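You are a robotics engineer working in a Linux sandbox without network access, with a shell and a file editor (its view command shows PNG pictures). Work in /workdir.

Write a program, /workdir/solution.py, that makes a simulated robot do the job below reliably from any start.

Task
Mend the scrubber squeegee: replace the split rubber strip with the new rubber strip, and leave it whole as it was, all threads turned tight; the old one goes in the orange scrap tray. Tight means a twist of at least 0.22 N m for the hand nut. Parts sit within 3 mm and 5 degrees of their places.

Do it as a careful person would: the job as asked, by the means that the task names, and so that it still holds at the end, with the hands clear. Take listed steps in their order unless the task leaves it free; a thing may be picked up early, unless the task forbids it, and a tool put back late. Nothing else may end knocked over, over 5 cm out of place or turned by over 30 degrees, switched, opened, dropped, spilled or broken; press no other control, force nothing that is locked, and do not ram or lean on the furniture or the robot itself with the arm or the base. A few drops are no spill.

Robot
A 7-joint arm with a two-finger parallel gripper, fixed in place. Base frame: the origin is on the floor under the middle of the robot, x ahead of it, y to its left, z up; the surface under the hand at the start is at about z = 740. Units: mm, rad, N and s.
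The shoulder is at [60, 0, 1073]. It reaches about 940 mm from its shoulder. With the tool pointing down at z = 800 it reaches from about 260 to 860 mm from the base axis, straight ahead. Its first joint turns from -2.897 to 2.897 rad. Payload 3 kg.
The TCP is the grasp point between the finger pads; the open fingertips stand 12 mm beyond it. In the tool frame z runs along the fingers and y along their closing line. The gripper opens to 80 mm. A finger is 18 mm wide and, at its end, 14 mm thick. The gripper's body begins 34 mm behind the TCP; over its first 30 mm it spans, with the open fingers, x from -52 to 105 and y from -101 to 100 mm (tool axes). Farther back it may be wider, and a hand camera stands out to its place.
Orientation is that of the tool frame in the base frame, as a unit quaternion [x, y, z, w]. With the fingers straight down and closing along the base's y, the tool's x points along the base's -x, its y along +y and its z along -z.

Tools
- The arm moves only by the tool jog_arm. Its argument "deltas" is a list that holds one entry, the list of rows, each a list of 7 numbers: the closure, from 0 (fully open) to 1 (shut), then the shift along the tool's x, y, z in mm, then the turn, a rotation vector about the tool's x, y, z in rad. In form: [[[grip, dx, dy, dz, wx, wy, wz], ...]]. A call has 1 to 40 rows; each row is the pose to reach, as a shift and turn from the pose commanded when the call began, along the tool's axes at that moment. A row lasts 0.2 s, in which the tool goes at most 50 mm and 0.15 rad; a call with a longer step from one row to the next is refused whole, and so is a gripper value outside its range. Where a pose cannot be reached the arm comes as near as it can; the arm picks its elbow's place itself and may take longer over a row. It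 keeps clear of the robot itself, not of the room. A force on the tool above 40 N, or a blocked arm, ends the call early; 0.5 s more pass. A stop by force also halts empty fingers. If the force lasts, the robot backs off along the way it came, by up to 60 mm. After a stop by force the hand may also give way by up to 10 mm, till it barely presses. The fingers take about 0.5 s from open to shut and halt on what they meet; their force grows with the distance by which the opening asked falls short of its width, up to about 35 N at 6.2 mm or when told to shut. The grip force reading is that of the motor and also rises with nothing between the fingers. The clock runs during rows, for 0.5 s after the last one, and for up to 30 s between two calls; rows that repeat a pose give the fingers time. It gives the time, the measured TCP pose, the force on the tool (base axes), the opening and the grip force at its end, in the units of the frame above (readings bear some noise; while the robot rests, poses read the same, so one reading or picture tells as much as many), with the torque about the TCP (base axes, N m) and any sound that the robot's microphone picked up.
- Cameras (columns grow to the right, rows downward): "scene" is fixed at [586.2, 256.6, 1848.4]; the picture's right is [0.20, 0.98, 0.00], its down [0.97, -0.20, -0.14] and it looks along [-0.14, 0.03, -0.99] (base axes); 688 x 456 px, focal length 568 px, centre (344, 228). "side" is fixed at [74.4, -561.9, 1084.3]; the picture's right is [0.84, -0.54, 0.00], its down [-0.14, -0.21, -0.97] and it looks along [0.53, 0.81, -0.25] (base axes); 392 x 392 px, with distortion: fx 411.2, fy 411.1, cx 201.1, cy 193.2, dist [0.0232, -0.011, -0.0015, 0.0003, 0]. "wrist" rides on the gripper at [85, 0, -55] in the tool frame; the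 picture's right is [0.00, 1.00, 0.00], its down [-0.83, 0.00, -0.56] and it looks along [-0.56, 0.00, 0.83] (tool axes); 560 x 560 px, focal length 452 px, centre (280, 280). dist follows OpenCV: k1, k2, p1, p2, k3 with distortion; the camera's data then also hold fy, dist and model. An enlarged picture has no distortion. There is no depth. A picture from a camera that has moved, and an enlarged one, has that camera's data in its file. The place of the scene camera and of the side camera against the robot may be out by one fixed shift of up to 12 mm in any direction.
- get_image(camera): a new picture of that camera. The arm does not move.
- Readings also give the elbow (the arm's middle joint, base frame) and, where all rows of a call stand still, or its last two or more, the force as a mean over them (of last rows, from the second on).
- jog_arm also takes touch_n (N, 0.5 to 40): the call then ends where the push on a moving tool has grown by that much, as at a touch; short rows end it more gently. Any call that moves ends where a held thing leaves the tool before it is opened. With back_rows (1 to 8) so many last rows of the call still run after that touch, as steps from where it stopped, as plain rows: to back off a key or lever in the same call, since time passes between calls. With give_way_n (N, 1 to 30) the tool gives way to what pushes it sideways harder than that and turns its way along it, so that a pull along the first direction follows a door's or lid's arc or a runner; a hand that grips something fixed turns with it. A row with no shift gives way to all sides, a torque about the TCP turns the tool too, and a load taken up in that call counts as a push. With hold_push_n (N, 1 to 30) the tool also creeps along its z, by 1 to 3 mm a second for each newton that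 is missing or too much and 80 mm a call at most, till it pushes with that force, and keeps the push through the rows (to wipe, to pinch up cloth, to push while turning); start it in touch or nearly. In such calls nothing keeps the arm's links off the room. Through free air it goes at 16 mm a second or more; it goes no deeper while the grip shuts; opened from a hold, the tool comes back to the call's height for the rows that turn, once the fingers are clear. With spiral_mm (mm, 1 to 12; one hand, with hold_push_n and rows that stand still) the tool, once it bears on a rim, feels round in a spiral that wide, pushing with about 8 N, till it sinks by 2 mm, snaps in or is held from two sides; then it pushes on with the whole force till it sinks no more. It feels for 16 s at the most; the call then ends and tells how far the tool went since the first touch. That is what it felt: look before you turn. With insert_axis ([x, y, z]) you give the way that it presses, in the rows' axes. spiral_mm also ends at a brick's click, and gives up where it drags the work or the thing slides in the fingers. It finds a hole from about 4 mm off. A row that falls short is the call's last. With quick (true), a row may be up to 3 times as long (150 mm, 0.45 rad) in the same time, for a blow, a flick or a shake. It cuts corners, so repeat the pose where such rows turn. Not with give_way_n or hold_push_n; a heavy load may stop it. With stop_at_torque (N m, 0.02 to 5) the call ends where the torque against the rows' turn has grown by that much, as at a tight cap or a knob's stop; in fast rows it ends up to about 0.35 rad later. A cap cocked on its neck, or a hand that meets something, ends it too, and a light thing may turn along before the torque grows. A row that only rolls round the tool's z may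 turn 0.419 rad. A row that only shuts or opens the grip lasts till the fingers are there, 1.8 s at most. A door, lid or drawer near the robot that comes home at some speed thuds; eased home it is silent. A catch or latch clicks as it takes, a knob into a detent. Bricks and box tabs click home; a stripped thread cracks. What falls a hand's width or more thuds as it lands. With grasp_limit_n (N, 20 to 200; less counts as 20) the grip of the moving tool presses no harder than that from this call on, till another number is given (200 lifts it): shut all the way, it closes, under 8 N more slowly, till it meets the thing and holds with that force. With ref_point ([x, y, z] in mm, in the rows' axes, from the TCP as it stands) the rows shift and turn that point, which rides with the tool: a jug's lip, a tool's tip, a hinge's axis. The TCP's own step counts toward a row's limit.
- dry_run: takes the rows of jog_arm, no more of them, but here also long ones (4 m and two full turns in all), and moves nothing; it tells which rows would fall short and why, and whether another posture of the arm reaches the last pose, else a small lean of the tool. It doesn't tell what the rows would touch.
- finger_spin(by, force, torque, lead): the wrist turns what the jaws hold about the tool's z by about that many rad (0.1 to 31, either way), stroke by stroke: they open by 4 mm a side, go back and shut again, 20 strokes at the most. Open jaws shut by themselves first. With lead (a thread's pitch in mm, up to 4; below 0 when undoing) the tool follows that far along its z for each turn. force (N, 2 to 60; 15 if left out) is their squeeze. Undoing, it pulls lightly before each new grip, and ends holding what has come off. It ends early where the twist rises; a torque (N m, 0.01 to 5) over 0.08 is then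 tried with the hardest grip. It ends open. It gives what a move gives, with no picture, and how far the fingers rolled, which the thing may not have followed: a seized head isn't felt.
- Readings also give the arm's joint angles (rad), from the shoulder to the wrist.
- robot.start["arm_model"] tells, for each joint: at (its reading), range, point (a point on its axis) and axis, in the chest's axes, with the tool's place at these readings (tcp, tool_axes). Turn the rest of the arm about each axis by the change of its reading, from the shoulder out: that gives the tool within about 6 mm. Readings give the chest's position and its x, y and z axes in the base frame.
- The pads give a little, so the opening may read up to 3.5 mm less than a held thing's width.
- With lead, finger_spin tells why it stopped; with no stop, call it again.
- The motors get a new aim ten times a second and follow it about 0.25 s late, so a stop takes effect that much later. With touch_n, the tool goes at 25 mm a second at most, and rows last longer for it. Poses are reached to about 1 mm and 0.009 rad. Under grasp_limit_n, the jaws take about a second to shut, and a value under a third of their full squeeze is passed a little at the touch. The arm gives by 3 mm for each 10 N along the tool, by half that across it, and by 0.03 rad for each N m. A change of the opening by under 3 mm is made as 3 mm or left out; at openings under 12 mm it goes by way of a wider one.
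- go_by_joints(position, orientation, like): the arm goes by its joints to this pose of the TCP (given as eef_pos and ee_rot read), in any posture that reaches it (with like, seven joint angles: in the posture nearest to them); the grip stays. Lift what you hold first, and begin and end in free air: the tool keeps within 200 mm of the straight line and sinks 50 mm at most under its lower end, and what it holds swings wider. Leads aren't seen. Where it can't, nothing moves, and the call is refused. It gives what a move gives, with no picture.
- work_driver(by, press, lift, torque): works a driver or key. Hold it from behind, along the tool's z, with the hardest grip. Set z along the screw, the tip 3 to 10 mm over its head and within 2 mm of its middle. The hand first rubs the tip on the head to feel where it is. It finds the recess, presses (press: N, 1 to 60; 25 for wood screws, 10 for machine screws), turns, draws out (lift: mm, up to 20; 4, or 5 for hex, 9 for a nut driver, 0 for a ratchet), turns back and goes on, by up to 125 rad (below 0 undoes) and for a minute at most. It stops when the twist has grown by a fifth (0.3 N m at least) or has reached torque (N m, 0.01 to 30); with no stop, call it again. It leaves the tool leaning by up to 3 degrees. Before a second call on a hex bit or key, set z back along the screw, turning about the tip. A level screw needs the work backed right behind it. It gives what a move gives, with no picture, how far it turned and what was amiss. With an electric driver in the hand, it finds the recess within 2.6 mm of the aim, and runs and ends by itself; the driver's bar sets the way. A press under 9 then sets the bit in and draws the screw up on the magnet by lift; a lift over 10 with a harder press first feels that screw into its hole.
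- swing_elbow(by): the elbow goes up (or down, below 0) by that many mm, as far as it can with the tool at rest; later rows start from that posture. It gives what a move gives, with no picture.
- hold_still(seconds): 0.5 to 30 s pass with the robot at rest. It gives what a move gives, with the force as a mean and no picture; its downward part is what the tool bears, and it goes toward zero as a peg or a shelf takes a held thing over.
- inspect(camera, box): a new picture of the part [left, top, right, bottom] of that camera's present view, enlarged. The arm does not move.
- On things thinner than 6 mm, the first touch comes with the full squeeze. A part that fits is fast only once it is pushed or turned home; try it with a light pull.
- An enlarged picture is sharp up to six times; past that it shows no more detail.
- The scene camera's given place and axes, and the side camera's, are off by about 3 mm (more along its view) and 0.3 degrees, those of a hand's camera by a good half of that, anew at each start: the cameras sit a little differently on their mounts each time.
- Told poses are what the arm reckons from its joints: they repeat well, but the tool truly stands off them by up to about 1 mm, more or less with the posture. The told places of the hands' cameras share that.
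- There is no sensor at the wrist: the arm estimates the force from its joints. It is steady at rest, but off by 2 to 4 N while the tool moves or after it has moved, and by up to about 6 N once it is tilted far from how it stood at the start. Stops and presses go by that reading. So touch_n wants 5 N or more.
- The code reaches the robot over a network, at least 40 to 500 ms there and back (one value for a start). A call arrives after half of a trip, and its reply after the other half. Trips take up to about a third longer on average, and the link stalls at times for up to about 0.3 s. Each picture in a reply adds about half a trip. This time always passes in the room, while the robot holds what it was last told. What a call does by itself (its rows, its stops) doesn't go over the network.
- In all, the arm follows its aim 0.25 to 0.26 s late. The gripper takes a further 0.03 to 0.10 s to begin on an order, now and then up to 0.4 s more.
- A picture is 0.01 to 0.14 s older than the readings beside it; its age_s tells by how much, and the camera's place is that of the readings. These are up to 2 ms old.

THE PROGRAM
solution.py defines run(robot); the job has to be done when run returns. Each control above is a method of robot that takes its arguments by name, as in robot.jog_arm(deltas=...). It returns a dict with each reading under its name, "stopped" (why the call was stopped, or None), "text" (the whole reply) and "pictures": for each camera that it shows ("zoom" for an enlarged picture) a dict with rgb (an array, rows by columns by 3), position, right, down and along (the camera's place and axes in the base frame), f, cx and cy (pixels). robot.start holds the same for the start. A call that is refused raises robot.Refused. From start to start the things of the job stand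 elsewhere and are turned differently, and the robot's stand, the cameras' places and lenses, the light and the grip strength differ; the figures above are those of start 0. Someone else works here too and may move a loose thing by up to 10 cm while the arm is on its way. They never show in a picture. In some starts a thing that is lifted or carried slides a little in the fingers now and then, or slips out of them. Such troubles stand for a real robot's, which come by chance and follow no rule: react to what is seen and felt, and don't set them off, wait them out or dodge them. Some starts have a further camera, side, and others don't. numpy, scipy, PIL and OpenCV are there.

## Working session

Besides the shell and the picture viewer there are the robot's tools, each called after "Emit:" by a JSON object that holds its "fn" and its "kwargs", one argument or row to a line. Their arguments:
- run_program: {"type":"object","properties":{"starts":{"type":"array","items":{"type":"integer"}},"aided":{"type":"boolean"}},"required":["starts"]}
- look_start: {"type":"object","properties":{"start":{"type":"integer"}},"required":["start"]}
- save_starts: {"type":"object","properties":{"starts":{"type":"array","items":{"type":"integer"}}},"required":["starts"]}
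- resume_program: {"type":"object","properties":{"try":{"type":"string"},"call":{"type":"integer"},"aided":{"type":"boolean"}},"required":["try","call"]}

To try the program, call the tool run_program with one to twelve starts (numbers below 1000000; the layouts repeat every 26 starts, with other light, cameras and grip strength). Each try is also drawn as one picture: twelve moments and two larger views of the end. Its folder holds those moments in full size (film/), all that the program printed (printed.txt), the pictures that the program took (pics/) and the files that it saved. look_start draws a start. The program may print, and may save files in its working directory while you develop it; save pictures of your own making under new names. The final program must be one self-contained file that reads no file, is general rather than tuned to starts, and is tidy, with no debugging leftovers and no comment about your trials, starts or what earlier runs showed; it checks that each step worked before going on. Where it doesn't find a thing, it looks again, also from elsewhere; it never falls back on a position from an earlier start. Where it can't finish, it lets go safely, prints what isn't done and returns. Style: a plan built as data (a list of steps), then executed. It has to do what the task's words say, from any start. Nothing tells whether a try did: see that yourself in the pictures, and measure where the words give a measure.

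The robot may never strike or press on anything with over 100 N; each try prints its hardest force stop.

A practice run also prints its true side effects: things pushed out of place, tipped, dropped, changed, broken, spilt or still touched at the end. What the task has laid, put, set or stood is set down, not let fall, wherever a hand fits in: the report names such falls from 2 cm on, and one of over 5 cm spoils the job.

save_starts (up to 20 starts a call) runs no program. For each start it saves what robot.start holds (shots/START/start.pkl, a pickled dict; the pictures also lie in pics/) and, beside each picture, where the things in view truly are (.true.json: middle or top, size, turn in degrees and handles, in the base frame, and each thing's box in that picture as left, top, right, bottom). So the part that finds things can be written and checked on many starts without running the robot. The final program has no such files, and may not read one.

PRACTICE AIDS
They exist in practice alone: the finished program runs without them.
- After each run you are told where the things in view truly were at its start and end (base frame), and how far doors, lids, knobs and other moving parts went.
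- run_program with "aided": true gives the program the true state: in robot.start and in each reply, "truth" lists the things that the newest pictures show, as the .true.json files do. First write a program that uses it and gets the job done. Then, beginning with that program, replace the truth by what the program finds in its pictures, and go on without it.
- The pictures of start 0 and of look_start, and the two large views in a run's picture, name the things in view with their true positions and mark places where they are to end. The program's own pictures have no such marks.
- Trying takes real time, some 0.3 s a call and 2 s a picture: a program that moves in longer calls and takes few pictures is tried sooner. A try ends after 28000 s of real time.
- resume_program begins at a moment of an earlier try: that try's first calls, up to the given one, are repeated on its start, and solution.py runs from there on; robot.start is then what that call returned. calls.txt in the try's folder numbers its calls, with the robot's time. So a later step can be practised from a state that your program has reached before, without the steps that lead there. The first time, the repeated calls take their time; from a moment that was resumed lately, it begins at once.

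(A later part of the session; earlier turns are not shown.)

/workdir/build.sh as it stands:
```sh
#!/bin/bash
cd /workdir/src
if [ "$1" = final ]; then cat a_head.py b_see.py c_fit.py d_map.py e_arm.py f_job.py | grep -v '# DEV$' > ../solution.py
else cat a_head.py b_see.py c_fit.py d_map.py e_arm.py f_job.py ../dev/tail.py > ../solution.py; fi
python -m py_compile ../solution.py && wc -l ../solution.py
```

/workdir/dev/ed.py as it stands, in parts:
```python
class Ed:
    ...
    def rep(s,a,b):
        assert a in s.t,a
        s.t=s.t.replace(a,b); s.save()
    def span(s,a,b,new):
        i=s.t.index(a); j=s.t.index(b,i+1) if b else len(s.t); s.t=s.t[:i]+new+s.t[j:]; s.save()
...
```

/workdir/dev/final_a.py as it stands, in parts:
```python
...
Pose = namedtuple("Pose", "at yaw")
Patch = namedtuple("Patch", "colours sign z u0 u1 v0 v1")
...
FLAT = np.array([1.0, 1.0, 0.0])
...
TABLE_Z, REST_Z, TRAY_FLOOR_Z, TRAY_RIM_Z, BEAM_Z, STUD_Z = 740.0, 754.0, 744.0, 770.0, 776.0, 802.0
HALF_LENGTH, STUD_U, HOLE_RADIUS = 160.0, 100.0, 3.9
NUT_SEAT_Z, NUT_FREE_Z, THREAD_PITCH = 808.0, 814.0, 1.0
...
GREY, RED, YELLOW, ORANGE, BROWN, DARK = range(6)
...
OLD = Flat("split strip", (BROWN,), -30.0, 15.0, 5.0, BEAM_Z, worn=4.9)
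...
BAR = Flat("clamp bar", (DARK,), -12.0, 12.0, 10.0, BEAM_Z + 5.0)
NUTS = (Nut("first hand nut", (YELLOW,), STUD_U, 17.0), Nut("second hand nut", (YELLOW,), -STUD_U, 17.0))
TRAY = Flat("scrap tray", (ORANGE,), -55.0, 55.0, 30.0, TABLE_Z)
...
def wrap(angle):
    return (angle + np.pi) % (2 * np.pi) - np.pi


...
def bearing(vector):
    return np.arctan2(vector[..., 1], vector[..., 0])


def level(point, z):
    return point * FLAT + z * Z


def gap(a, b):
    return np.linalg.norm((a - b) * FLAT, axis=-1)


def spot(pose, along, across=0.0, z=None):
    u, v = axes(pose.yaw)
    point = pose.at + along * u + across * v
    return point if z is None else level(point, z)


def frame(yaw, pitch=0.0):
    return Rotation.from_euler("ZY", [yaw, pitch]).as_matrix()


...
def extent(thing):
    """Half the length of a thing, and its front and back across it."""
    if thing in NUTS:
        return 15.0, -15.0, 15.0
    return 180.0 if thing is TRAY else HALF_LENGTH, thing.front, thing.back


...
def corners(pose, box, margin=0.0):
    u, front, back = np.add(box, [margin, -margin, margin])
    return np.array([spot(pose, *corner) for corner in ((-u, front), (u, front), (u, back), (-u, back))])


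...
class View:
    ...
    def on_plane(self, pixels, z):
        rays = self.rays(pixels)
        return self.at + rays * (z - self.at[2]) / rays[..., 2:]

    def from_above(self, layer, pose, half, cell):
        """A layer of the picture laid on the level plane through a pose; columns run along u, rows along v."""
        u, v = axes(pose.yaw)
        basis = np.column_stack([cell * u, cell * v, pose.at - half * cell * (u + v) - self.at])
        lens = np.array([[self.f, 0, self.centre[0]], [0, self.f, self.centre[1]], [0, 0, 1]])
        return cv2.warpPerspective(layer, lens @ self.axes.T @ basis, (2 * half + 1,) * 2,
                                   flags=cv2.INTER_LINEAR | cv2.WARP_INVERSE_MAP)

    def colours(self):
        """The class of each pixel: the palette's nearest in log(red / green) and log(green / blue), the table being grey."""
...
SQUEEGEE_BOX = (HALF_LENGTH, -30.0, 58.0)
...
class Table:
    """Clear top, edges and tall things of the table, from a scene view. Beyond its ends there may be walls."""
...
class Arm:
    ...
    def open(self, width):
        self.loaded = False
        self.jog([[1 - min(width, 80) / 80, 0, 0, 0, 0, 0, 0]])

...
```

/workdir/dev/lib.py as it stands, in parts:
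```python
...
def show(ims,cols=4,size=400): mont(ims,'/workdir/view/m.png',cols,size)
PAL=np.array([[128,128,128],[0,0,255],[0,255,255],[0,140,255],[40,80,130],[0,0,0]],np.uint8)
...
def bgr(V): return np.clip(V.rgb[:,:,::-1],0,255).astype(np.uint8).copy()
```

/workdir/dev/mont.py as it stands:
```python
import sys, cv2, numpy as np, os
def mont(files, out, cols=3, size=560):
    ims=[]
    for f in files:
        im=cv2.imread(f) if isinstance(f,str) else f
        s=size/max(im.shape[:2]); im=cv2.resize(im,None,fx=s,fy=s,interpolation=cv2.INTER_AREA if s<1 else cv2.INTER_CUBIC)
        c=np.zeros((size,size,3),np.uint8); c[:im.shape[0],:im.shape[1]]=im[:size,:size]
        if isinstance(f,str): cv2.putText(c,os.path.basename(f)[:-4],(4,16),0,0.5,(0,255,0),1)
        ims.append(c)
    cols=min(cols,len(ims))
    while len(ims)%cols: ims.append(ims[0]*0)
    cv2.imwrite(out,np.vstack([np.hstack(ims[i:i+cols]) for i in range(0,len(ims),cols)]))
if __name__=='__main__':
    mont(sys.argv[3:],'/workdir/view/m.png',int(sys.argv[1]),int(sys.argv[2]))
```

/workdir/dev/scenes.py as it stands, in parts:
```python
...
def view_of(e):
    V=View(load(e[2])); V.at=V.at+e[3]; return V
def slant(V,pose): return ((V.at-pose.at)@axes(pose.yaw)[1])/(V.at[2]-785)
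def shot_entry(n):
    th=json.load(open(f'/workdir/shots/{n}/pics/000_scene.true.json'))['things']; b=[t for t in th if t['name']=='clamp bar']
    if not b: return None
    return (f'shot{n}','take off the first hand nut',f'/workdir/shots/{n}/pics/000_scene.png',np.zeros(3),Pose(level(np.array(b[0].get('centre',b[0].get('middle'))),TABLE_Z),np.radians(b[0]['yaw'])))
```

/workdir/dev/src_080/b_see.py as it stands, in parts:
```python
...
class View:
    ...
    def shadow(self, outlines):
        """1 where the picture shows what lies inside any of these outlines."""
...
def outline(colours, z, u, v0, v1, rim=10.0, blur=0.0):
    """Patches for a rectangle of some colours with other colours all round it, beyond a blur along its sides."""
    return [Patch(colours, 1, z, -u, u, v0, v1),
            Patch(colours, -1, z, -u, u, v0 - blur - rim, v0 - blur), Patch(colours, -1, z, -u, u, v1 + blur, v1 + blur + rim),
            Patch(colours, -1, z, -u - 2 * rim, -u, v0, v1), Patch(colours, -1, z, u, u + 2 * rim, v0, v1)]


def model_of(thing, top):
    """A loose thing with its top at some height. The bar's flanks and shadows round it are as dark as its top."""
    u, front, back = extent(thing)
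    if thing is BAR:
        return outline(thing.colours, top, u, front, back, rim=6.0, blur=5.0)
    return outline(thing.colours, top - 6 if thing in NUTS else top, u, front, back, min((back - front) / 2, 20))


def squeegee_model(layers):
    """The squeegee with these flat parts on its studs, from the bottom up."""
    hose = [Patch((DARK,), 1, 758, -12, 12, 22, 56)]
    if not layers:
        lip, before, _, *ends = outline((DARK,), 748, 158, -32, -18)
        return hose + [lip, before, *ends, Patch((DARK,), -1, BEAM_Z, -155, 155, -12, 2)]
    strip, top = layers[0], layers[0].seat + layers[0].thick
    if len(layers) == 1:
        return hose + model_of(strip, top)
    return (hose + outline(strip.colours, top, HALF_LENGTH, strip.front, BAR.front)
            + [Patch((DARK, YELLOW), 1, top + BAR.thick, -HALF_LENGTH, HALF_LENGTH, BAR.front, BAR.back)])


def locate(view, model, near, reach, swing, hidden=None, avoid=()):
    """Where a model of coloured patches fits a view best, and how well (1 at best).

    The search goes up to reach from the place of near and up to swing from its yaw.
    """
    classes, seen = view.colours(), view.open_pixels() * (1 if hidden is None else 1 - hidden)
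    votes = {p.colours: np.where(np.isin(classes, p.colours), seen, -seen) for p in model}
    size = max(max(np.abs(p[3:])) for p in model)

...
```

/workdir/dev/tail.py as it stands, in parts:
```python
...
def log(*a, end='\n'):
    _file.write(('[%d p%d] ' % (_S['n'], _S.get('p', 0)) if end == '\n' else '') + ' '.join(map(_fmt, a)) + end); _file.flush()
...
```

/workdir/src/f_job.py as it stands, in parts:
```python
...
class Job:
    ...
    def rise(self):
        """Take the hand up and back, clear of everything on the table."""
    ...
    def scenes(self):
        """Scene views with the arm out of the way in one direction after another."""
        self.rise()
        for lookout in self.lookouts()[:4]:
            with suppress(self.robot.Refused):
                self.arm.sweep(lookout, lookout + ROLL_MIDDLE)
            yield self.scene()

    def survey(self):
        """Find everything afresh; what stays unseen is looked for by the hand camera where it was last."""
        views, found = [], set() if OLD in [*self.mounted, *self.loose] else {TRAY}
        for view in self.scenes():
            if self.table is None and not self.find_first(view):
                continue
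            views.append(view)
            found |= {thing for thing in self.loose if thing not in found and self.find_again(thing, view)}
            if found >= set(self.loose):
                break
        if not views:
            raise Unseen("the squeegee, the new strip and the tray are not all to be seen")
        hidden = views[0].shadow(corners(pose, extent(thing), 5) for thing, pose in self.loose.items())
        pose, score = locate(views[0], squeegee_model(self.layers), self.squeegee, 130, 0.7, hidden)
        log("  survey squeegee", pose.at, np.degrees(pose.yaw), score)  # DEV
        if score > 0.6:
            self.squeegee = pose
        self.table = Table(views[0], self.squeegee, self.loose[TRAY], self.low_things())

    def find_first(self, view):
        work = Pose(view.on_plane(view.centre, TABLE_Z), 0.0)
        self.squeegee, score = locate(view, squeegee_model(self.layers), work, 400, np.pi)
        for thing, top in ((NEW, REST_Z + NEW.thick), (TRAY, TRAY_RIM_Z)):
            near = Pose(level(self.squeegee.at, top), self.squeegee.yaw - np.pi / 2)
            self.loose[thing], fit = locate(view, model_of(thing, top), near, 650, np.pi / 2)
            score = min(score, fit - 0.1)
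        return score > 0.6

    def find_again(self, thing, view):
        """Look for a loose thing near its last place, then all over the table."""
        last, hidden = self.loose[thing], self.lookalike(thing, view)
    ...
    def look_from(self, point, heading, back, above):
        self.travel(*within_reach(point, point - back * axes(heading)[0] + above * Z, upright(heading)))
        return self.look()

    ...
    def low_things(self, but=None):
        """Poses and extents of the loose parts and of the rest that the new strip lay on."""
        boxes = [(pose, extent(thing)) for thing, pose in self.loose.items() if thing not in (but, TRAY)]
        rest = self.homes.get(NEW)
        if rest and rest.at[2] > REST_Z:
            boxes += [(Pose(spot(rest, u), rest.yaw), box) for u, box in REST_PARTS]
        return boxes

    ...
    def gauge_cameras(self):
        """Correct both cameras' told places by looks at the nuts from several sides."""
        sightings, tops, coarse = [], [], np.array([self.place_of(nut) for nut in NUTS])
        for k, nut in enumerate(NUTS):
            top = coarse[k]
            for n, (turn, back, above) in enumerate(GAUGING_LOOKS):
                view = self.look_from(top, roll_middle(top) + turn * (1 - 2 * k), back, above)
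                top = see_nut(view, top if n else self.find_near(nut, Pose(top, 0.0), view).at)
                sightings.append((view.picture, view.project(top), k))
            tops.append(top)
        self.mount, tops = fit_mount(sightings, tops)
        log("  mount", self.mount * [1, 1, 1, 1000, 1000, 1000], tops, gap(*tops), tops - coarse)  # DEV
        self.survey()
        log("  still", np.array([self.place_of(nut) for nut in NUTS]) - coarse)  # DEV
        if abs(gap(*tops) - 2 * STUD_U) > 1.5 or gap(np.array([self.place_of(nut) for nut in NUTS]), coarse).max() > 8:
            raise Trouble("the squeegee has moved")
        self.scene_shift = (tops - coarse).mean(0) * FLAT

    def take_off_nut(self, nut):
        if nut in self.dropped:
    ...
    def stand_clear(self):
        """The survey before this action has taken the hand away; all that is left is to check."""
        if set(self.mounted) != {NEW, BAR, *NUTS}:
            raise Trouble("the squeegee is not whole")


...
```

```bash
cd /workdir; cat > /tmp/mv.py <<'E'
import glob,re,numpy as np
n=0
for d in sorted(glob.glob('runs/*_start*')):
    try: L=open(d+'/log.txt').read().split('\n')
    except: continue
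    P=[]
    for l in L:
        if 'survey squeegee' in l:
            v=np.array(re.findall(r'-?\d+\.\d*(?:e-?\d+)?',l.split('squeegee')[1]),float); P.append(v)
    if len(P)<2: continue
    n+=1
    P=np.array([p for p in P if len(p)==5]); 
    if len(P)<2: continue
    dd=np.linalg.norm(np.diff(P[:,:2],axis=0),axis=1); da=np.abs(np.diff(P[:,3]))
    if dd.max()>8 or P[:,4].min()<0.65: print(d, 'jump',dd.max().round(1), 'at',dd.argmax(), 'dyaw',da.max().round(1),'minscore',P[:,4].min().round(2), 'at', P[:,4].argmin(), len(P))
print(n)
E
python /tmp/mv.py | tail -70; cat dev/tail.py; cat dev/lib.py
```

```text
runs/050_start10 jump 0.0 at 0 dyaw 0.0 minscore 0.58 at 0 2
runs/051_start10 jump 1.0 at 2 dyaw 0.4 minscore 0.56 at 3 10
runs/056_start115 jump 10.1 at 0 dyaw 1.4 minscore 0.85 at 11 12
runs/056_start118 jump 11.0 at 0 dyaw 1.0 minscore 0.84 at 0 10
runs/056_start119 jump 8.5 at 0 dyaw 0.7 minscore 0.87 at 9 10
runs/056_start120 jump 18.4 at 0 dyaw 0.7 minscore 0.76 at 9 10
runs/056_start121 jump 14.4 at 0 dyaw 0.7 minscore 0.84 at 9 10
runs/056_start122 jump 15.7 at 0 dyaw 0.8 minscore 0.67 at 5 10
runs/056_start123 jump 58.2 at 8 dyaw 2.1 minscore 0.54 at 7 15
runs/056_start124 jump 8.1 at 0 dyaw 1.5 minscore 0.83 at 0 11
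runs/056_start125 jump 8.1 at 0 dyaw 0.3 minscore 0.76 at 0 16
runs/060_start1 jump 8.1 at 0 dyaw 0.7 minscore 0.85 at 9 10
runs/060_start21 jump 13.0 at 0 dyaw 0.4 minscore 0.85 at 0 10
runs/060_start22 jump 8.5 at 0 dyaw 1.0 minscore 0.82 at 1 11
runs/060_start3 jump 53.1 at 6 dyaw 1.5 minscore 0.49 at 6 12
runs/060_start7 jump 17.0 at 0 dyaw 1.4 minscore 0.81 at 1 10
runs/060_start8 jump 8.1 at 0 dyaw 1.4 minscore 0.84 at 9 10
runs/061_start21 jump 13.0 at 0 dyaw 0.3 minscore 0.85 at 12 14
runs/061_start8 jump 8.1 at 0 dyaw 1.0 minscore 0.84 at 27 28
runs/062_start3 jump 9.4 at 0 dyaw 1.4 minscore 0.85 at 9 10
runs/062_start8 jump 8.1 at 0 dyaw 0.7 minscore 0.86 at 13 17
runs/064_start208 jump 14.8 at 0 dyaw 0.7 minscore 0.81 at 9 10
runs/064_start211 jump 10.8 at 0 dyaw 1.5 minscore 0.86 at 9 10
runs/064_start212 jump 8.6 at 0 dyaw 0.4 minscore 0.62 at 5 10
runs/064_start214 jump 10.4 at 0 dyaw 1.4 minscore 0.84 at 0 10
runs/064_start216 jump 192.2 at 7 dyaw 1.0 minscore 0.41 at 7 12
runs/064_start217 jump 8.6 at 0 dyaw 0.7 minscore 0.77 at 9 10
runs/064_start219 jump 9.2 at 0 dyaw 0.6 minscore 0.81 at 0 10
runs/074_start163 jump 13.6 at 0 dyaw 1.4 minscore 0.81 at 0 10
runs/074_start220 jump 11.3 at 0 dyaw 0.7 minscore 0.86 at 9 10
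runs/074_start221 jump 20.8 at 1 dyaw 0.7 minscore 0.83 at 10 11
runs/074_start224 jump 17.2 at 0 dyaw 0.7 minscore 0.88 at 0 11
runs/074_start226 jump 13.0 at 0 dyaw 0.7 minscore 0.82 at 2 10
runs/074_start335 jump 14.8 at 0 dyaw 1.0 minscore 0.82 at 1 10
runs/075_start400 jump 3.2 at 1 dyaw 0.7 minscore 0.63 at 8 12
runs/075_start402 jump 8.1 at 1 dyaw 0.7 minscore 0.73 at 10 11
runs/075_start406 jump 8.6 at 1 dyaw 1.5 minscore 0.84 at 9 11
runs/075_start407 jump 9.9 at 1 dyaw 0.3 minscore 0.82 at 0 11
runs/075_start409 jump 10.2 at 1 dyaw 1.5 minscore 0.8 at 10 11
runs/075_start410 jump 8.1 at 1 dyaw 0.7 minscore 0.86 at 0 11
runs/075_start411 jump 4.2 at 1 dyaw 0.8 minscore 0.58 at 6 11
runs/078_start412 jump 14.8 at 1 dyaw 2.2 minscore 0.85 at 0 13
runs/078_start413 jump 10.8 at 1 dyaw 1.0 minscore 0.88 at 0 11
runs/078_start415 jump 10.4 at 1 dyaw 0.3 minscore 0.76 at 10 11
runs/078_start417 jump 8.5 at 1 dyaw 0.7 minscore 0.81 at 0 11
runs/078_start418 jump 12.0 at 1 dyaw 0.7 minscore 0.79 at 0 12
runs/078_start419 jump 8.3 at 1 dyaw 1.4 minscore 0.79 at 11 12
runs/078_start421 jump 9.2 at 1 dyaw 0.4 minscore 0.84 at 3 11
runs/078_start423 jump 132.9 at 9 dyaw 10.4 minscore 0.77 at 0 12
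runs/080_start424 jump 9.1 at 1 dyaw 0.7 minscore 0.88 at 9 11
runs/080_start425 jump 12.6 at 1 dyaw 1.0 minscore 0.88 at 0 12
runs/080_start426 jump 8.3 at 1 dyaw 1.5 minscore 0.82 at 9 11
runs/080_start428 jump 7.8 at 1 dyaw 0.7 minscore 0.39 at 6 14
runs/080_start429 jump 9.4 at 1 dyaw 0.7 minscore 0.76 at 11 12
runs/080_start430 jump 12.1 at 1 dyaw 1.0 minscore 0.82 at 10 11
runs/080_start431 jump 7.3 at 1 dyaw 1.8 minscore 0.64 at 6 11
runs/080_start432 jump 9.5 at 1 dyaw 1.5 minscore 0.83 at 8 11
runs/080_start433 jump 9.0 at 1 dyaw 0.7 minscore 0.81 at 10 11
runs/080_start435 jump 9.4 at 1 dyaw 1.2 minscore 0.46 at 6 13
runs/082_start436 jump 9.4 at 1 dyaw 0.7 minscore 0.81 at 11 12
runs/082_start437 jump 8.5 at 1 dyaw 1.0 minscore 0.82 at 3 12
runs/082_start439 jump 9.4 at 1 dyaw 0.4 minscore 0.88 at 0 11
runs/082_start440 jump 11.4 at 1 dyaw 0.7 minscore 0.89 at 11 12
runs/082_start441 jump 11.3 at 1 dyaw 0.7 minscore 0.83 at 9 11
runs/082_start442 jump 10.1 at 1 dyaw 1.0 minscore 0.83 at 11 12
runs/082_start443 jump 12.0 at 1 dyaw 0.7 minscore 0.88 at 9 11
runs/082_start444 jump 9.2 at 1 dyaw 1.0 minscore 0.72 at 12 13
runs/082_start445 jump 8.1 at 1 dyaw 1.0 minscore 0.84 at 0 11
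runs/082_start447 jump 4.1 at 1 dyaw 1.0 minscore 0.62 at 6 11
235


# DEV tail
import traceback, builtins
np.set_printoptions(precision=2, suppress=True, linewidth=220)
_S = dict(n=0, t=0.0, seen={}, job=None)
_file = open('log.txt', 'w')
def _fmt(a):
    if isinstance(a, (float, np.floating)): return '%.2f' % a
    if isinstance(a, (list, np.ndarray)): return ' '.join(str(np.array(a)).split())
    return str(a)
def log(*a, end='\n'):
    _file.write(('[%d p%d] ' % (_S['n'], _S.get('p', 0)) if end == '\n' else '') + ' '.join(map(_fmt, a)) + end); _file.flush()
def log_trouble():
    tb = traceback.format_exc().strip().split('\n')
    log('TROUBLE', tb[-1][:200], '<', ' '.join(l.split(', in ')[-1] for l in tb if l.strip().startswith('File')), 'match', np.array(getattr(match, 'last', 0)))
class _Proxy:
    def __init__(self, robot): self._r = robot; self.start = robot.start; self.Refused = robot.Refused; RESUME and self._pic()
    def _pic(self): self.start = dict(self.start, pictures=self._r.get_image(camera='scene')['pictures']); RESUME['n'] += 1
    def __getattr__(self, name):
        def call(**kw):
            job = _S['job']; inject = False
            if INJECT and name == 'jog_arm' and job and job.hold and job.arm.loaded and 'hold_push_n' not in kw and _S.get('drops', 0) < MAXDROPS:
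                rows = kw['deltas'][0]; thing = job.hold.thing; rng = _S['rng']
                if _S.get('lift') is not thing:
                    _S['lift'] = thing; far = FAR[thing.name.split()[-1]]
                    _S['left'] = (rng.uniform(20, 45) if rng.random() < 0.3 else rng.uniform(45, far)) if rng.random() < INJECT.get(thing.name.split()[-1], 0) else 1e9
                way = np.cumsum(np.linalg.norm(np.diff(np.vstack([np.zeros(3), np.array(rows)[:, 1:4]]), axis=0), axis=1))
                if _S['left'] <= way[-1]:
                    k = int(np.argmax(way >= _S['left'])); w = job.arm.width; inject = True; _S['drops'] = _S.get('drops', 0) + 1
                    tail = (rows + rows[-1:] * 3)[k:k + 2]
                    kw = dict(deltas=[(rows[:k] + [[1 - (w + 14) / 80] + r[1:] for r in tail + tail[-1:] * 2] + [[1] + tail[-1][1:]] * 4)[-40:]])
                _S['left'] -= way[-1]
            if job and not job.hold: _S['lift'] = None
            r = getattr(self._r, name)(**kw); _S['n'] += 1; _S['t'] = r.get('clock', _S['t'])
            if inject: r['stopped'] = 'INJECT'
            if r.get('stopped') and 'as much as was asked' not in r['stopped']: log('STOP', r['stopped'][:200], r.get('eef_pos'), r.get('contact_force'))
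            for k in r:
                if k.startswith('out of reach') or 'sound' in k or 'heard' in k: log('KEY', k[:150], str(r[k])[:150])
            if 'pictures' in r and r['pictures']: _S['p'] = _S.get('p', 0) + 1
            if 'elbow' in r:
                e = (np.array(r['elbow']) - SHOULDER) @ frame(bearing(np.array(r['eef_pos']) - SHOULDER))
                if abs(e[1]) > _S.get('e', 30) + 25: _S['e'] = abs(e[1]); log('    elbow', e, np.array(r['joint angles']))
            job = _S['job']; held = job.hold.thing.name.split()[-1] if job and job.hold else None
            names = {}
            for t in r.get('truth') or []:
                names.setdefault(t['name'], []).append(np.r_[t.get('centre', t.get('top')), t['yaw'], t.get('tilt', 0)])
            for nm, ps in names.items():
                old = _S['seen'].setdefault(nm, [])
                for p in ps:
                    if held and job.arm.loaded and held in nm and np.linalg.norm(p[:2] - r.get('eef_pos', job.arm.at)[:2]) < (60 if held == 'nut' else 400) and job.hold.thing.name.split()[0] in nm + ' first second':
                        if 'eef_pos' in r:
                            R = Rotation.from_quat(r['ee_rot']).as_matrix(); q = np.r_[(p[:3] - r['eef_pos']) @ R, p[4]]
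                            if _S.get('q') is None or _S['q'][0] != nm or np.abs(q - _S['q'][1]).max() > 2.2: log('    T in hand', nm, q); _S['q'] = (nm, q)
                        continue
                    d = [np.linalg.norm(p[:3] - o[:3]) + (0 if 'nut' in nm else 2 * abs((p[3] - o[3] + 90) % 180 - 90)) + abs(p[4] - o[4]) for o in old]
                    if not d or min(d) > 4.5:
                        (log('    T', nm, p) if old and not ('nut' in nm and 800 < p[2] < 806) else None); old.append(p)
                        if 'nut' not in nm: del old[:-1]
            return r
        return call
_run, _init = run, Job.__init__
def _i(self, robot): _init(self, robot); _S['job'] = self
Job.__init__ = _i
_fh = Job.free_hand
_states = open('states.txt', 'w')
def _f(self):
    _fh(self)
    P = lambda d: {k.name: (v.at.tolist(), float(v.yaw)) for k, v in d.items()}
    if self.squeegee: _states.write(repr(dict(n=_S['n'], step=_S.get('step'), mount=self.mount.tolist(), shift=self.scene_shift.tolist(), mounted=[k.name for k in self.mounted], loose=P(self.loose), homes=P(self.homes), dropped=[k.name for k in self.dropped], sq=(self.squeegee.at.tolist(), float(self.squeegee.yaw)))) + '\n'); _states.flush()
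Job.free_hand = _f
_co = carry_out
def carry_out(job, step):
    _S['step'] = step.name
    if RESUME and not _S.get('resumed'):
        if step.name != RESUME['step']: return True
        _S['resumed'] = True; _S['n'] = RESUME['n']; N = {k.name: k for k in (OLD, NEW, BAR, TRAY, *NUTS)}; P = lambda d: {N[k]: Pose(np.array(v[0]), v[1]) for k, v in d.items()}
        job.mount, job.scene_shift, job.mounted, job.loose, job.homes = np.array(RESUME['mount']), np.array(RESUME['shift']), [N[k] for k in RESUME['mounted']], P(RESUME['loose']), P(RESUME['homes'])
        job.dropped, job.squeegee, job.table = {N[k] for k in RESUME['dropped']}, Pose(np.array(RESUME['sq'][0]), RESUME['sq'][1]), 0
        log('  mount', job.mount * [1, 1, 1, 1e3, 1e3, 1e3])
    if STOP_AT and step.name.startswith(STOP_AT): return False
    return _co(job, step)
_sd = Job.set_down
def _set_down(self, pose, room=14.0):
    thing, rng = self.hold.thing, _S['rng']
    if not MOVE or thing in (OLD, NEW) or thing.name in _S.setdefault('moved', []) or rng.random() > MOVE: return _sd(self, pose, room)
    _S['moved'].append(thing.name); best = None
    for a in rng.uniform(0, 2 * np.pi, 300):
        p = Pose(pose.at + rng.uniform(60, 230) * axes(a)[0], pose.yaw + rng.uniform(-0.3, 0.3))
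        if self.table.room(self.table.clear, body_discs(thing), p.at, p.yaw) < 0 or self.table.room(self.table.clear, load_discs(thing, self.lead), self.tool_for(p)[0], p.yaw) < -5: continue
        r = gap(p.at, SHOULDER); score = -min(abs(r - 250), abs(r - 835))
        if best is None or score > best[0]: best = (score, p)
    if best is None: return _sd(self, pose, room)
    at, turn = self.tool_for(best[1]); t = axes(bearing(at - SHOULDER))[1]
    for a in sorted(np.arange(-0.4, 0.41, 0.02), key=abs):
        if in_reach(at, rotation(a * t) @ turn[:, 2]): break
    log('  MOVED', thing.name, best[1].at - pose.at, gap(best[1].at, SHOULDER), np.degrees(a))
    self.travel(at + 40 * Z, rotation(a * t) @ turn); self.arm.feel(-45, touch=6)
    self.note(thing, pose); self.homes[thing] = pose; self.let_go(room)
Job.set_down = _set_down
MOVE = 0
RESUME = None
STOP_AT = None
INJECT, SEED, MAXDROPS = {}, 2, 4
FAR = dict(bar=450, strip=650, nut=450)
def run(robot):
    _S['rng'] = np.random.default_rng(int(abs(robot.start['eef_pos'][0] + robot.start['joint angles'][1]) * 1000) + SEED)
    try: _run(_Proxy(robot))
    except Exception: log(traceback.format_exc()); raise
    log('END')
import json,glob,pickle,os,sys,time
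os.chdir('/tmp')
exec(open('/workdir/solution.py').read())
sys.path.insert(0,'/workdir/dev')
from mont import mont
def rundir(r): return '/workdir/runs/%03d_start%d'%r
def mount_of(r):
    for l in open(rundir(r)+'/log.txt'):
        if ' mount ' in l: m=np.array(l.split('mount [')[1].split(']')[0].split(),float)/[1,1,1,1e3,1e3,1e3]
    return m
def pic(r,n,m=None):
    f=sorted((g for g in glob.glob(f'{rundir(r)}/pics/*.png') if not os.path.basename(g).startswith('000')),key=lambda g:int(os.path.basename(g).split('_')[0]))[n-1]; p=json.load(open(f[:-3]+'json')); p['rgb']=cv2.imread(f)[:,:,::-1].copy()
    w='wrist' in f
    return View(p,(mount_of(r) if m is None else m) if w else np.zeros(6),w)
def zoom(V,P,pts=(),half=50,k=4):
    c=np.rint(V.project(P)).astype(int); im=cv2.warpAffine(V.rgb[:,:,::-1],np.array([[k,0,k*(half-c[0])],[0,k,k*(half-c[1])]],float),(2*half*k,)*2,flags=cv2.INTER_CUBIC)
    im=np.clip(im*1.3,0,255).astype(np.uint8)
    for q in pts: cv2.circle(im,tuple(np.rint((V.project(q)-c+half)*k).astype(int).tolist()),1,(0,255,0),-1)
    return im
def show(ims,cols=4,size=400): mont(ims,'/workdir/view/m.png',cols,size)
PAL=np.array([[128,128,128],[0,0,255],[0,255,255],[0,140,255],[40,80,130],[0,0,0]],np.uint8)
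def load(f):
    p=json.load(open(f[:-3]+'json')); p['rgb']=cv2.imread(f)[:,:,::-1].copy(); return p
def shot(n):
    return pickle.load(open(f'/workdir/shots/{n}/start.pkl','rb')),json.load(open(f'/workdir/shots/{n}/pics/000_scene.true.json'))['things']
def bgr(V): return np.clip(V.rgb[:,:,::-1],0,255).astype(np.uint8).copy()
```

```bash
cd /workdir; cp -r src dev/src_083; cd src; cat > /tmp/e.py <<'E'
from ed import Ed
b=Ed('b_see')
b.span('def squeegee_model(layers):','def locate(','''def squeegee_model(parts):
    """The squeegee with these parts on its studs, from the bottom up. The small nuts count several times over."""
    hose, layers = [Patch((DARK,), 1, 758, -12, 12, 22, 56)], [part for part in parts if part not in NUTS]
    if not layers:
        lip, before, _, *ends = outline((DARK,), 748, 158, -32, -18)
        return hose + [lip, before, *ends, Patch((DARK,), -1, BEAM_Z, -155, 155, -12, 2)]
    strip, top = layers[0], layers[0].seat + layers[0].thick
    if len(layers) == 1:
        return hose + model_of(strip, top)
    knobs = [Patch(nut.colours, 1, NUT_SEAT_Z - 6, nut.u - 12, nut.u + 12, -12, 12) for nut in parts if nut in NUTS]
    return (hose + 6 * knobs + outline(strip.colours, top, HALF_LENGTH, strip.front, BAR.front)
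            + [Patch((DARK, YELLOW), 1, top + BAR.thick, -HALF_LENGTH, HALF_LENGTH, BAR.front, BAR.back)])


''')
f=Ed('f_job')
f.span('        hidden = views[0].shadow(corners(pose, extent(thing), 5)','    def find_first(','''        pose, score = self.fit_squeegee(views[0], self.squeegee, 130, 0.7)
        if score > 0.6 and gap(corners(pose, SQUEEGEE_BOX), corners(self.squeegee, SQUEEGEE_BOX)).max() < 15 and not FORCE_LOOK:
            self.squeegee = pose
        else:
            self.find_squeegee([self.squeegee, pose])
        self.map_table(views[0])

    def map_table(self, view):
        self.table = Table(view, self.squeegee, self.loose[TRAY], self.low_things())

    def fit_squeegee(self, view, near, reach, swing):
        hidden = view.shadow(corners(pose, extent(thing), 5) for thing, pose in self.loose.items())
        pose, score = locate(view, squeegee_model(self.mounted), near, reach, swing, hidden)
        log("  hand squeegee" if view.on_hand else "  survey squeegee", pose.at, np.degrees(pose.yaw), score, (pose.at - self.squeegee.at) @ frame(self.squeegee.yaw))  # DEV
        return pose, score

    def find_squeegee(self, guesses):
        """Look for the squeegee with the hand camera, when the scene camera shows it badly or away from where it was."""
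        for guess in guesses:
            pose, score = self.fit_squeegee(self.look_from(spot(guess, 120), guess.yaw, 0, 200), guess, 60, 0.3)
            if score > 0.6:
                self.squeegee = pose
                return

''')
f.rep('''squeegee_model(self.layers), work, 400, np.pi)''','''squeegee_model(self.mounted), work, 400, np.pi)''')
f.rep('''            score = min(score, fit - 0.1)
        return score > 0.6
''','''            score = min(score, fit - 0.1)
        if score > 0.6:
            self.map_table(view)
        return score > 0.6
''')
f.rep('''        self.scene_shift = (tops - coarse).mean(0) * FLAT
''','''        self.scene_shift = (tops - coarse).mean(0) * FLAT
        self.squeegee = Pose(level(tops.mean(0), TABLE_Z), bearing(tops[0] - tops[1]))
''')
f.rep('''        """The survey before this action has taken the hand away; all that is left is to check."""
''','''        self.rise()
''')
E
PYTHONPATH=../dev python /tmp/e.py; cat ../dev/ed.py; grep -n "FORCE_LOOK" *.py; grep -n "def locate" -B4 b_see.py; grep -n "def find_first" -B3 -A3 f_job.py
```

```text
class Ed:
    def __init__(s,n): s.n='/workdir/src/'+n+'.py' if '/' not in n else n; s.t=open(s.n).read()
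    def rep(s,a,b):
        assert a in s.t,a
        s.t=s.t.replace(a,b); s.save()
    def span(s,a,b,new):
        i=s.t.index(a); j=s.t.index(b,i+1) if b else len(s.t); s.t=s.t[:i]+new+s.t[j:]; s.save()
    def save(s): open(s.n,'w').write(s.t)
f_job.py:121:        if score > 0.6 and gap(corners(pose, SQUEEGEE_BOX), corners(self.squeegee, SQUEEGEE_BOX)).max() < 15 and not FORCE_LOOK:
94-    return (hose + 6 * knobs + outline(strip.colours, top, HALF_LENGTH, strip.front, BAR.front)
95-            + [Patch((DARK, YELLOW), 1, top + BAR.thick, -HALF_LENGTH, HALF_LENGTH, BAR.front, BAR.back)])
96-
97-
98:def locate(view, model, near, reach, swing, hidden=None, avoid=()):
141-                self.squeegee = pose
142-                return
143-
144:    def find_first(self, view):
145-        work = Pose(view.on_plane(view.centre, TABLE_Z), 0.0)
146-        self.squeegee, score = locate(view, squeegee_model(self.mounted), work, 400, np.pi)
147-        for thing, top in ((NEW, REST_Z + NEW.thick), (TRAY, TRAY_RIM_Z)):
```

```bash
cd /workdir; echo "FORCE_LOOK = True" >> dev/tail.py; ./build.sh; cat > /tmp/t1.py <<'E'
exec(open('/workdir/dev/scenes.py').read())
from multiprocessing import Pool
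def one(n):
    e=shot_entry(n)
    if e is None: return None
    V=view_of(e); work=Pose(V.on_plane(V.centre,TABLE_Z),0.0)
    out=[]
    for parts in ([OLD,BAR],[OLD,BAR,*NUTS]):
        p,s=locate(V,squeegee_model(parts),work,400,np.pi)
        out+= [s,gap(p.at,e[4].at),np.degrees(abs(wrap(p.yaw-e[4].yaw)))]
    return n,slant(V,p),*out
ns=sorted(int(d.split('/')[-1]) for d in glob.glob('/workdir/shots/*') if d.split('/')[-1].isdigit())
with Pool(os.cpu_count()) as P: R=np.array([r for r in P.map(one,ns) if r])
print(len(R),os.cpu_count())
print(R[np.argsort(R[:,5])][:14])
print(R[np.argsort(-R[:,6])][:6]); print(np.percentile(R[:,2],[0,5,50]),np.percentile(R[:,5],[0,5,50]))
E
time python /tmp/t1.py
```

```text
1863 ../solution.py
147 2
[[223.    -0.2    0.64   8.18   0.6    0.61   9.07   1.4 ]
 [148.    -0.36   0.62  11.31   0.82   0.64  11.14   1.17]
 [608.    -0.28   0.71   7.9    0.09   0.68   1.35   1.12]
 [301.     0.1    0.71  23.29   0.09   0.68  11.6    0.43]
 [502.     0.76   0.6   29.14   0.83   0.69  14.76   0.49]
 [ 21.    -0.29   0.66  13.     0.43   0.74  12.2    0.78]
 [361.    -0.31   0.68  14.98   0.49   0.75  15.72   0.15]
 [603.     0.19   0.7    2.56   0.44   0.78   4.55   0.44]
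 [106.    -0.07   0.73  10.01   0.38   0.78   4.3    0.15]
 [138.    -0.22   0.74   2.81   0.2    0.78   3.77   0.2 ]
 [609.     0.18   0.72   6.65   0.03   0.79   6.65   0.03]
 [614.    -0.36   0.73   9.84   0.75   0.79  10.69   0.75]
 [ 27.     0.25   0.74  13.89   0.22   0.79  13.     0.22]
 [144.    -0.42   0.73   6.05   0.01   0.79   5.13   0.01]]
[[108.    -0.27   0.85  19.2    0.35   0.89  19.2    0.35]
 [134.    -0.27   0.82  18.66   0.35   0.87  18.66   0.35]
 [123.    -0.33   0.78  18.11   0.91   0.84  18.11   0.91]
 [107.    -0.3    0.87  16.52   0.77   0.9   16.64   0.65]
 [120.    -0.04   0.85  15.75   0.4    0.88  15.75   0.4 ]
 [361.    -0.31   0.68  14.98   0.49   0.75  15.72   0.15]]
[0.6  0.71 0.84] [0.61 0.78 0.88]
real	2m13.500s
user	4m10.858s
sys	0m3.615s
```

```bash
cd /workdir; cat > /tmp/t2.py <<'E'
exec(open('/workdir/dev/scenes.py').read())
ims=[]
for n in (223,148,608,301,502,21):
    e=shot_entry(n); V=view_of(e)
    a=V.from_above(bgr(V),Pose(level(e[4].at,785),e[4].yaw),200,1.0)[100:300]
    c=V.from_above(PAL[V.colours()],Pose(level(e[4].at,785),e[4].yaw),200,1.0)[100:300]
    ims.append(np.vstack([a,c]))
show(ims,3,400)
E
python /tmp/t2.py
```

```text
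(no output)
```

View /workdir/view/m.png

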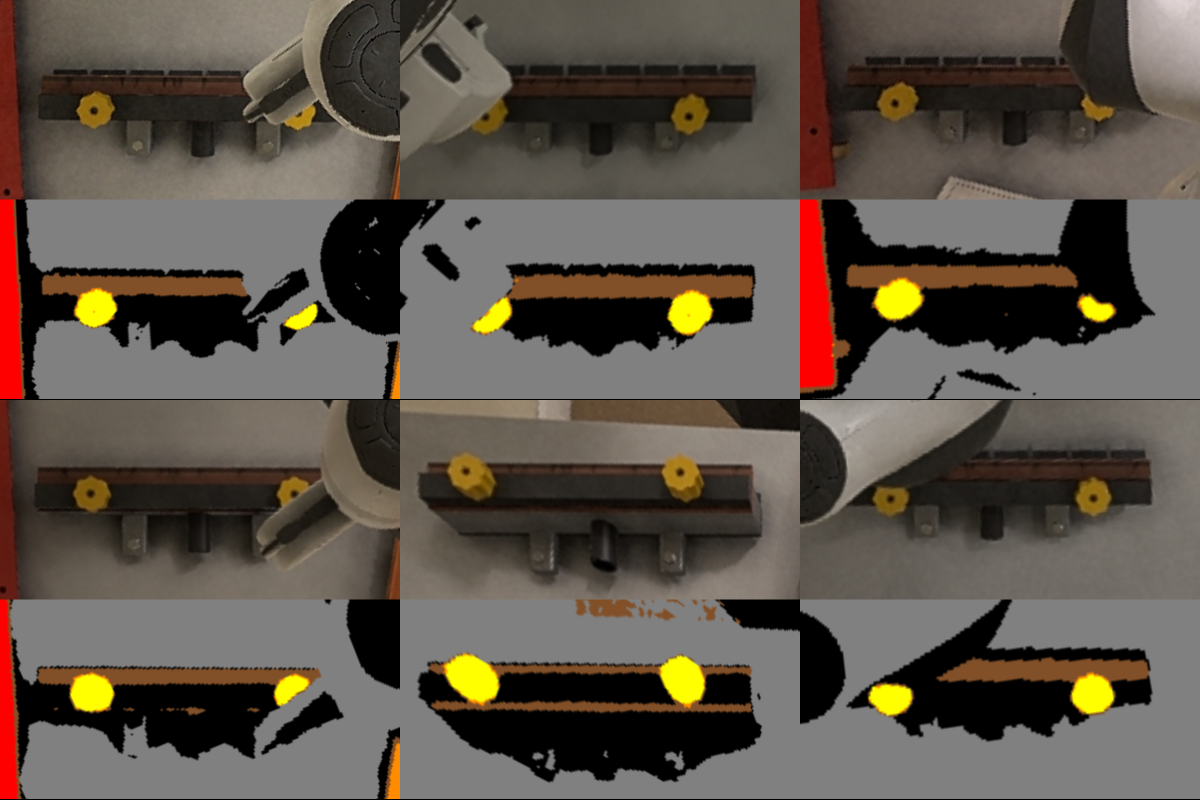

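```bash
cd /workdir/src; cat > /tmp/e.py <<'E'
from ed import Ed
f=Ed('f_job')
f.rep('''            score = min(score, fit - 0.1)
        if score > 0.6:
            self.map_table(view)
        return score > 0.6
''','''            found &= fit > 0.7
        if found:
            self.map_table(view)
        return found
''')
f.rep('''work, 400, np.pi)
''','''work, 400, np.pi)
        found = score > 0.55
''')
E
PYTHONPATH=../dev python /tmp/e.py; cd ..; ./build.sh; sed -n 108,160p src/f_job.py
```

```text
1864 ../solution.py
    def survey(self):
        """Find everything afresh; what stays unseen is looked for by the hand camera where it was last."""
        views, found = [], set() if OLD in [*self.mounted, *self.loose] else {TRAY}
        for view in self.scenes():
            if self.table is None and not self.find_first(view):
                continue
            views.append(view)
            found |= {thing for thing in self.loose if thing not in found and self.find_again(thing, view)}
            if found >= set(self.loose):
                break
        if not views:
            raise Unseen("the squeegee, the new strip and the tray are not all to be seen")
        pose, score = self.fit_squeegee(views[0], self.squeegee, 130, 0.7)
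        if score > 0.6 and gap(corners(pose, SQUEEGEE_BOX), corners(self.squeegee, SQUEEGEE_BOX)).max() < 15 and not FORCE_LOOK:
            self.squeegee = pose
        else:
            self.find_squeegee([self.squeegee, pose])
        self.map_table(views[0])

    def map_table(self, view):
        self.table = Table(view, self.squeegee, self.loose[TRAY], self.low_things())

    def fit_squeegee(self, view, near, reach, swing):
        hidden = view.shadow(corners(pose, extent(thing), 5) for thing, pose in self.loose.items())
        pose, score = locate(view, squeegee_model(self.mounted), near, reach, swing, hidden)
        log("  hand squeegee" if view.on_hand else "  survey squeegee", pose.at, np.degrees(pose.yaw), score, (pose.at - self.squeegee.at) @ frame(self.squeegee.yaw))  # DEV
        return pose, score

    def find_squeegee(self, guesses):
        """Look for the squeegee with the hand camera, when the scene camera shows it badly or away from where it was."""
        for guess in guesses:
            pose, score = self.fit_squeegee(self.look_from(spot(guess, 120), guess.yaw, 0, 200), guess, 60, 0.3)
            if score > 0.6:
                self.squeegee = pose
                return

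    def find_first(self, view):
        work = Pose(view.on_plane(view.centre, TABLE_Z), 0.0)
        self.squeegee, score = locate(view, squeegee_model(self.mounted), work, 400, np.pi)
        found = score > 0.55
        for thing, top in ((NEW, REST_Z + NEW.thick), (TRAY, TRAY_RIM_Z)):
            near = Pose(level(self.squeegee.at, top), self.squeegee.yaw - np.pi / 2)
            self.loose[thing], fit = locate(view, model_of(thing, top), near, 650, np.pi / 2)
            found &= fit > 0.7
        if found:
            self.map_table(view)
        return found

    def find_again(self, thing, view):
        """Look for a loose thing near its last place, then all over the table."""
        last, hidden = self.loose[thing], self.lookalike(thing, view)
        others = [self.place_of(nut) for nut in NUTS if thing in NUTS and nut is not thing]
        for reach, swing, least in ((12, 0.05, 0.8), (130, 0.7, 0.55), (450, np.pi / 2, 0.7)):
```

Emit:
{"fn": "run_program", "kwargs": {
  "starts": [502,512,513,514,515,516]
}}

```text
start 502: the program ran to its end; ended at 1043 s after 655 calls; force stops 2, the hardest at 40 N; side effects: none; picture: runs/085_start502/film.png
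truly, at the start (base frame, mm): scrubber squeegee middle [366.0, -167.0, 771.0], turned -138.0 degrees; new rubber strip middle [685.0, 70.0, 756.0], turned 136.0 degrees; clamp bar middle [356.0, -157.0, 786.0], turned -138.0 degrees; hand nut middle [430.0, -90.0, 799.0], turned -138.0 degrees; hand nut middle [282.0, -224.0, 799.0], turned -138.0 degrees; split rubber strip middle [351.0, -152.0, 778.0], turned -138.0 degrees; orange scrap tray top [234.0, -413.0, 744.0], turned -128.0 degrees; scrap tray middle [234.0, -413.0, 755.0], turned -128.0 degrees; squeegee leaflet middle [672.0, -350.0, 873.0], turned -154.0 degrees
truly, at the end (base frame, mm): scrubber squeegee middle [360.0, -169.0, 771.0], turned -139.0 degrees; new rubber strip middle [347.0, -152.0, 778.0], turned -139.0 degrees; clamp bar middle [351.0, -158.0, 786.0], turned -138.0 degrees; hand nut middle [426.0, -92.0, 799.0], turned -160.0 degrees; hand nut middle [276.0, -224.0, 799.0], turned -136.0 degrees; split rubber strip middle [233.0, -412.0, 746.0], turned 142.0 degrees; orange scrap tray top [234.0, -413.0, 744.0], turned -128.0 degrees; scrap tray middle [234.0, -413.0, 755.0], turned -128.0 degrees
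take off the first hand nut: stopped in row 1: the force on the tool passed its limit at 40 N (the readings are from after the stop); the commanded pose is now the measured one
screw the first hand nut on tight: the nut is not where it should be
The squeegee is mended.

start 512: the program ran to its end; ended at 1151 s after 605 calls; force stops 0; side effects: none; picture: runs/085_start512/film.png
truly, at the start (base frame, mm): scrubber squeegee middle [530.0, -235.0, 771.0], turned -136.0 degrees; new rubber strip middle [743.0, -9.0, 756.0], turned 134.0 degrees; clamp bar middle [520.0, -225.0, 786.0], turned -136.0 degrees; hand nut middle [592.0, -155.0, 799.0], turned -136.0 degrees; hand nut middle [448.0, -294.0, 799.0], turned -136.0 degrees; split rubber strip middle [515.0, -219.0, 778.0], turned -136.0 degrees; orange scrap tray top [281.0, -441.0, 744.0], turned -125.0 degrees; scrap tray middle [281.0, -441.0, 755.0], turned -125.0 degrees; squeegee leaflet middle [688.0, -371.0, 873.0], turned -137.0 degrees
truly, at the end (base frame, mm): scrubber squeegee middle [529.0, -232.0, 771.0], turned -137.0 degrees; new rubber strip middle [515.0, -216.0, 778.0], turned -137.0 degrees; clamp bar middle [520.0, -222.0, 786.0], turned -137.0 degrees; hand nut middle [592.0, -154.0, 799.0], turned -33.0 degrees; hand nut middle [447.0, -291.0, 799.0], turned 47.0 degrees; split rubber strip middle [282.0, -441.0, 746.0], turned 145.0 degrees; orange scrap tray top [281.0, -442.0, 744.0], turned -125.0 degrees; scrap tray middle [281.0, -442.0, 755.0], turned -125.0 degrees; squeegee leaflet middle [688.0, -371.0, 873.0], turned -137.0 degrees
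The squeegee is mended.

start 513: the program ran to its end; ended at 1226 s after 575 calls; force stops 0; side effects: none; picture: runs/085_start513/film.png
truly, at the start (base frame, mm): scrubber squeegee middle [602.0, 329.0, 771.0], turned -95.0 degrees; new rubber strip middle [605.0, 547.0, 756.0], turned 167.0 degrees; clamp bar middle [588.0, 331.0, 786.0], turned -95.0 degrees; hand nut middle [597.0, 430.0, 799.0], turned -95.0 degrees; hand nut middle [578.0, 231.0, 799.0], turned -95.0 degrees; split rubber strip middle [580.0, 331.0, 778.0], turned -95.0 degrees; orange scrap tray top [529.0, -170.0, 744.0], turned -88.0 degrees
truly, at the end (base frame, mm): scrubber squeegee middle [603.0, 329.0, 771.0], turned -97.0 degrees; new rubber strip middle [583.0, 333.0, 778.0], turned -97.0 degrees; clamp bar middle [590.0, 331.0, 786.0], turned -97.0 degrees; hand nut middle [602.0, 430.0, 799.0], turned 72.0 degrees; hand nut middle [577.0, 232.0, 799.0], turned -125.0 degrees; split rubber strip middle [528.0, -168.0, 746.0], turned -178.0 degrees; orange scrap tray top [529.0, -170.0, 744.0], turned -88.0 degrees
The squeegee is mended.

start 514: the program ran to its end; ended at 1036 s after 598 calls; force stops 0; side effects: none; picture: runs/085_start514/film.png
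truly, at the start (base frame, mm): scrubber squeegee middle [520.0, -144.0, 771.0], turned -143.0 degrees; new rubber strip middle [837.0, 69.0, 756.0], turned 127.0 degrees; clamp bar middle [512.0, -133.0, 786.0], turned -143.0 degrees; hand nut middle [592.0, -73.0, 799.0], turned -143.0 degrees; hand nut middle [432.0, -193.0, 799.0], turned -143.0 degrees; split rubber strip middle [507.0, -127.0, 778.0], turned -143.0 degrees; orange scrap tray top [422.0, -498.0, 744.0], turned -126.0 degrees; scrap tray middle [422.0, -498.0, 755.0], turned -126.0 degrees; squeegee leaflet middle [761.0, -374.0, 873.0], turned -142.0 degrees
truly, at the end (base frame, mm): scrubber squeegee middle [516.0, -143.0, 771.0], turned -144.0 degrees; new rubber strip middle [504.0, -125.0, 778.0], turned -144.0 degrees; clamp bar middle [509.0, -131.0, 786.0], turned -144.0 degrees; hand nut middle [589.0, -73.0, 799.0], turned 26.0 degrees; hand nut middle [427.0, -190.0, 799.0], turned -168.0 degrees; split rubber strip middle [437.0, -499.0, 746.0], turned 144.0 degrees; orange scrap tray top [422.0, -498.0, 744.0], turned -126.0 degrees; scrap tray middle [422.0, -498.0, 755.0], turned -126.0 degrees
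The squeegee is mended.

start 515: the program ran to its end; ended at 977 s after 606 calls; force stops 0; side effects: none; picture: runs/085_start515/film.png
truly, at the start (base frame, mm): scrubber squeegee middle [516.0, 241.0, 771.0], turned -98.0 degrees; new rubber strip middle [547.0, 550.0, 756.0], turned 172.0 degrees; clamp bar middle [502.0, 243.0, 786.0], turned -98.0 degrees; hand nut middle [516.0, 342.0, 799.0], turned -98.0 degrees; hand nut middle [488.0, 144.0, 799.0], turned -98.0 degrees; split rubber strip middle [495.0, 244.0, 778.0], turned -98.0 degrees; orange scrap tray top [570.0, -147.0, 744.0], turned -82.0 degrees; scrap tray middle [570.0, -147.0, 755.0], turned -82.0 degrees
truly, at the end (base frame, mm): scrubber squeegee middle [517.0, 243.0, 771.0], turned -98.0 degrees; new rubber strip middle [497.0, 246.0, 778.0], turned -98.0 degrees; clamp bar middle [504.0, 244.0, 786.0], turned -98.0 degrees; hand nut middle [518.0, 344.0, 799.0], turned -109.0 degrees; hand nut middle [489.0, 146.0, 799.0], turned -123.0 degrees; split rubber strip middle [572.0, -145.0, 746.0], turned -172.0 degrees; orange scrap tray top [571.0, -147.0, 744.0], turned -82.0 degrees; squeegee leaflet middle [752.0, 178.0, 873.0], turned -96.0 degrees; scrap tray middle [571.0, -147.0, 755.0], turned -82.0 degrees
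The squeegee is mended.

start 516: the program ran to its end; ended at 1117 s after 673 calls; force stops 0; side effects: none; picture: runs/085_start516/film.png
truly, at the start (base frame, mm): scrubber squeegee middle [751.0, -217.0, 771.0], turned -128.0 degrees; new rubber strip middle [929.0, 37.0, 756.0], turned 142.0 degrees; clamp bar middle [740.0, -208.0, 786.0], turned -128.0 degrees; hand nut middle [801.0, -129.0, 799.0], turned -128.0 degrees; hand nut middle [679.0, -288.0, 799.0], turned -128.0 degrees; split rubber strip middle [734.0, -204.0, 778.0], turned -128.0 degrees; orange scrap tray top [445.0, -352.0, 744.0], turned -149.0 degrees
truly, at the end (base frame, mm): scrubber squeegee middle [752.0, -213.0, 771.0], turned -129.0 degrees; new rubber strip middle [736.0, -200.0, 778.0], turned -129.0 degrees; clamp bar middle [742.0, -204.0, 786.0], turned -129.0 degrees; hand nut middle [804.0, -126.0, 799.0], turned 24.0 degrees; hand nut middle [679.0, -282.0, 799.0], turned 109.0 degrees; split rubber strip middle [450.0, -364.0, 746.0], turned 122.0 degrees; orange scrap tray top [445.0, -352.0, 744.0], turned -149.0 degrees; scrap tray middle [445.0, -352.0, 755.0], turned -149.0 degrees
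take off the first hand nut: the part slipped out of the fingers
lay the new strip on the studs: the edges of the new strip are not where they should be
The squeegee is mended.
```

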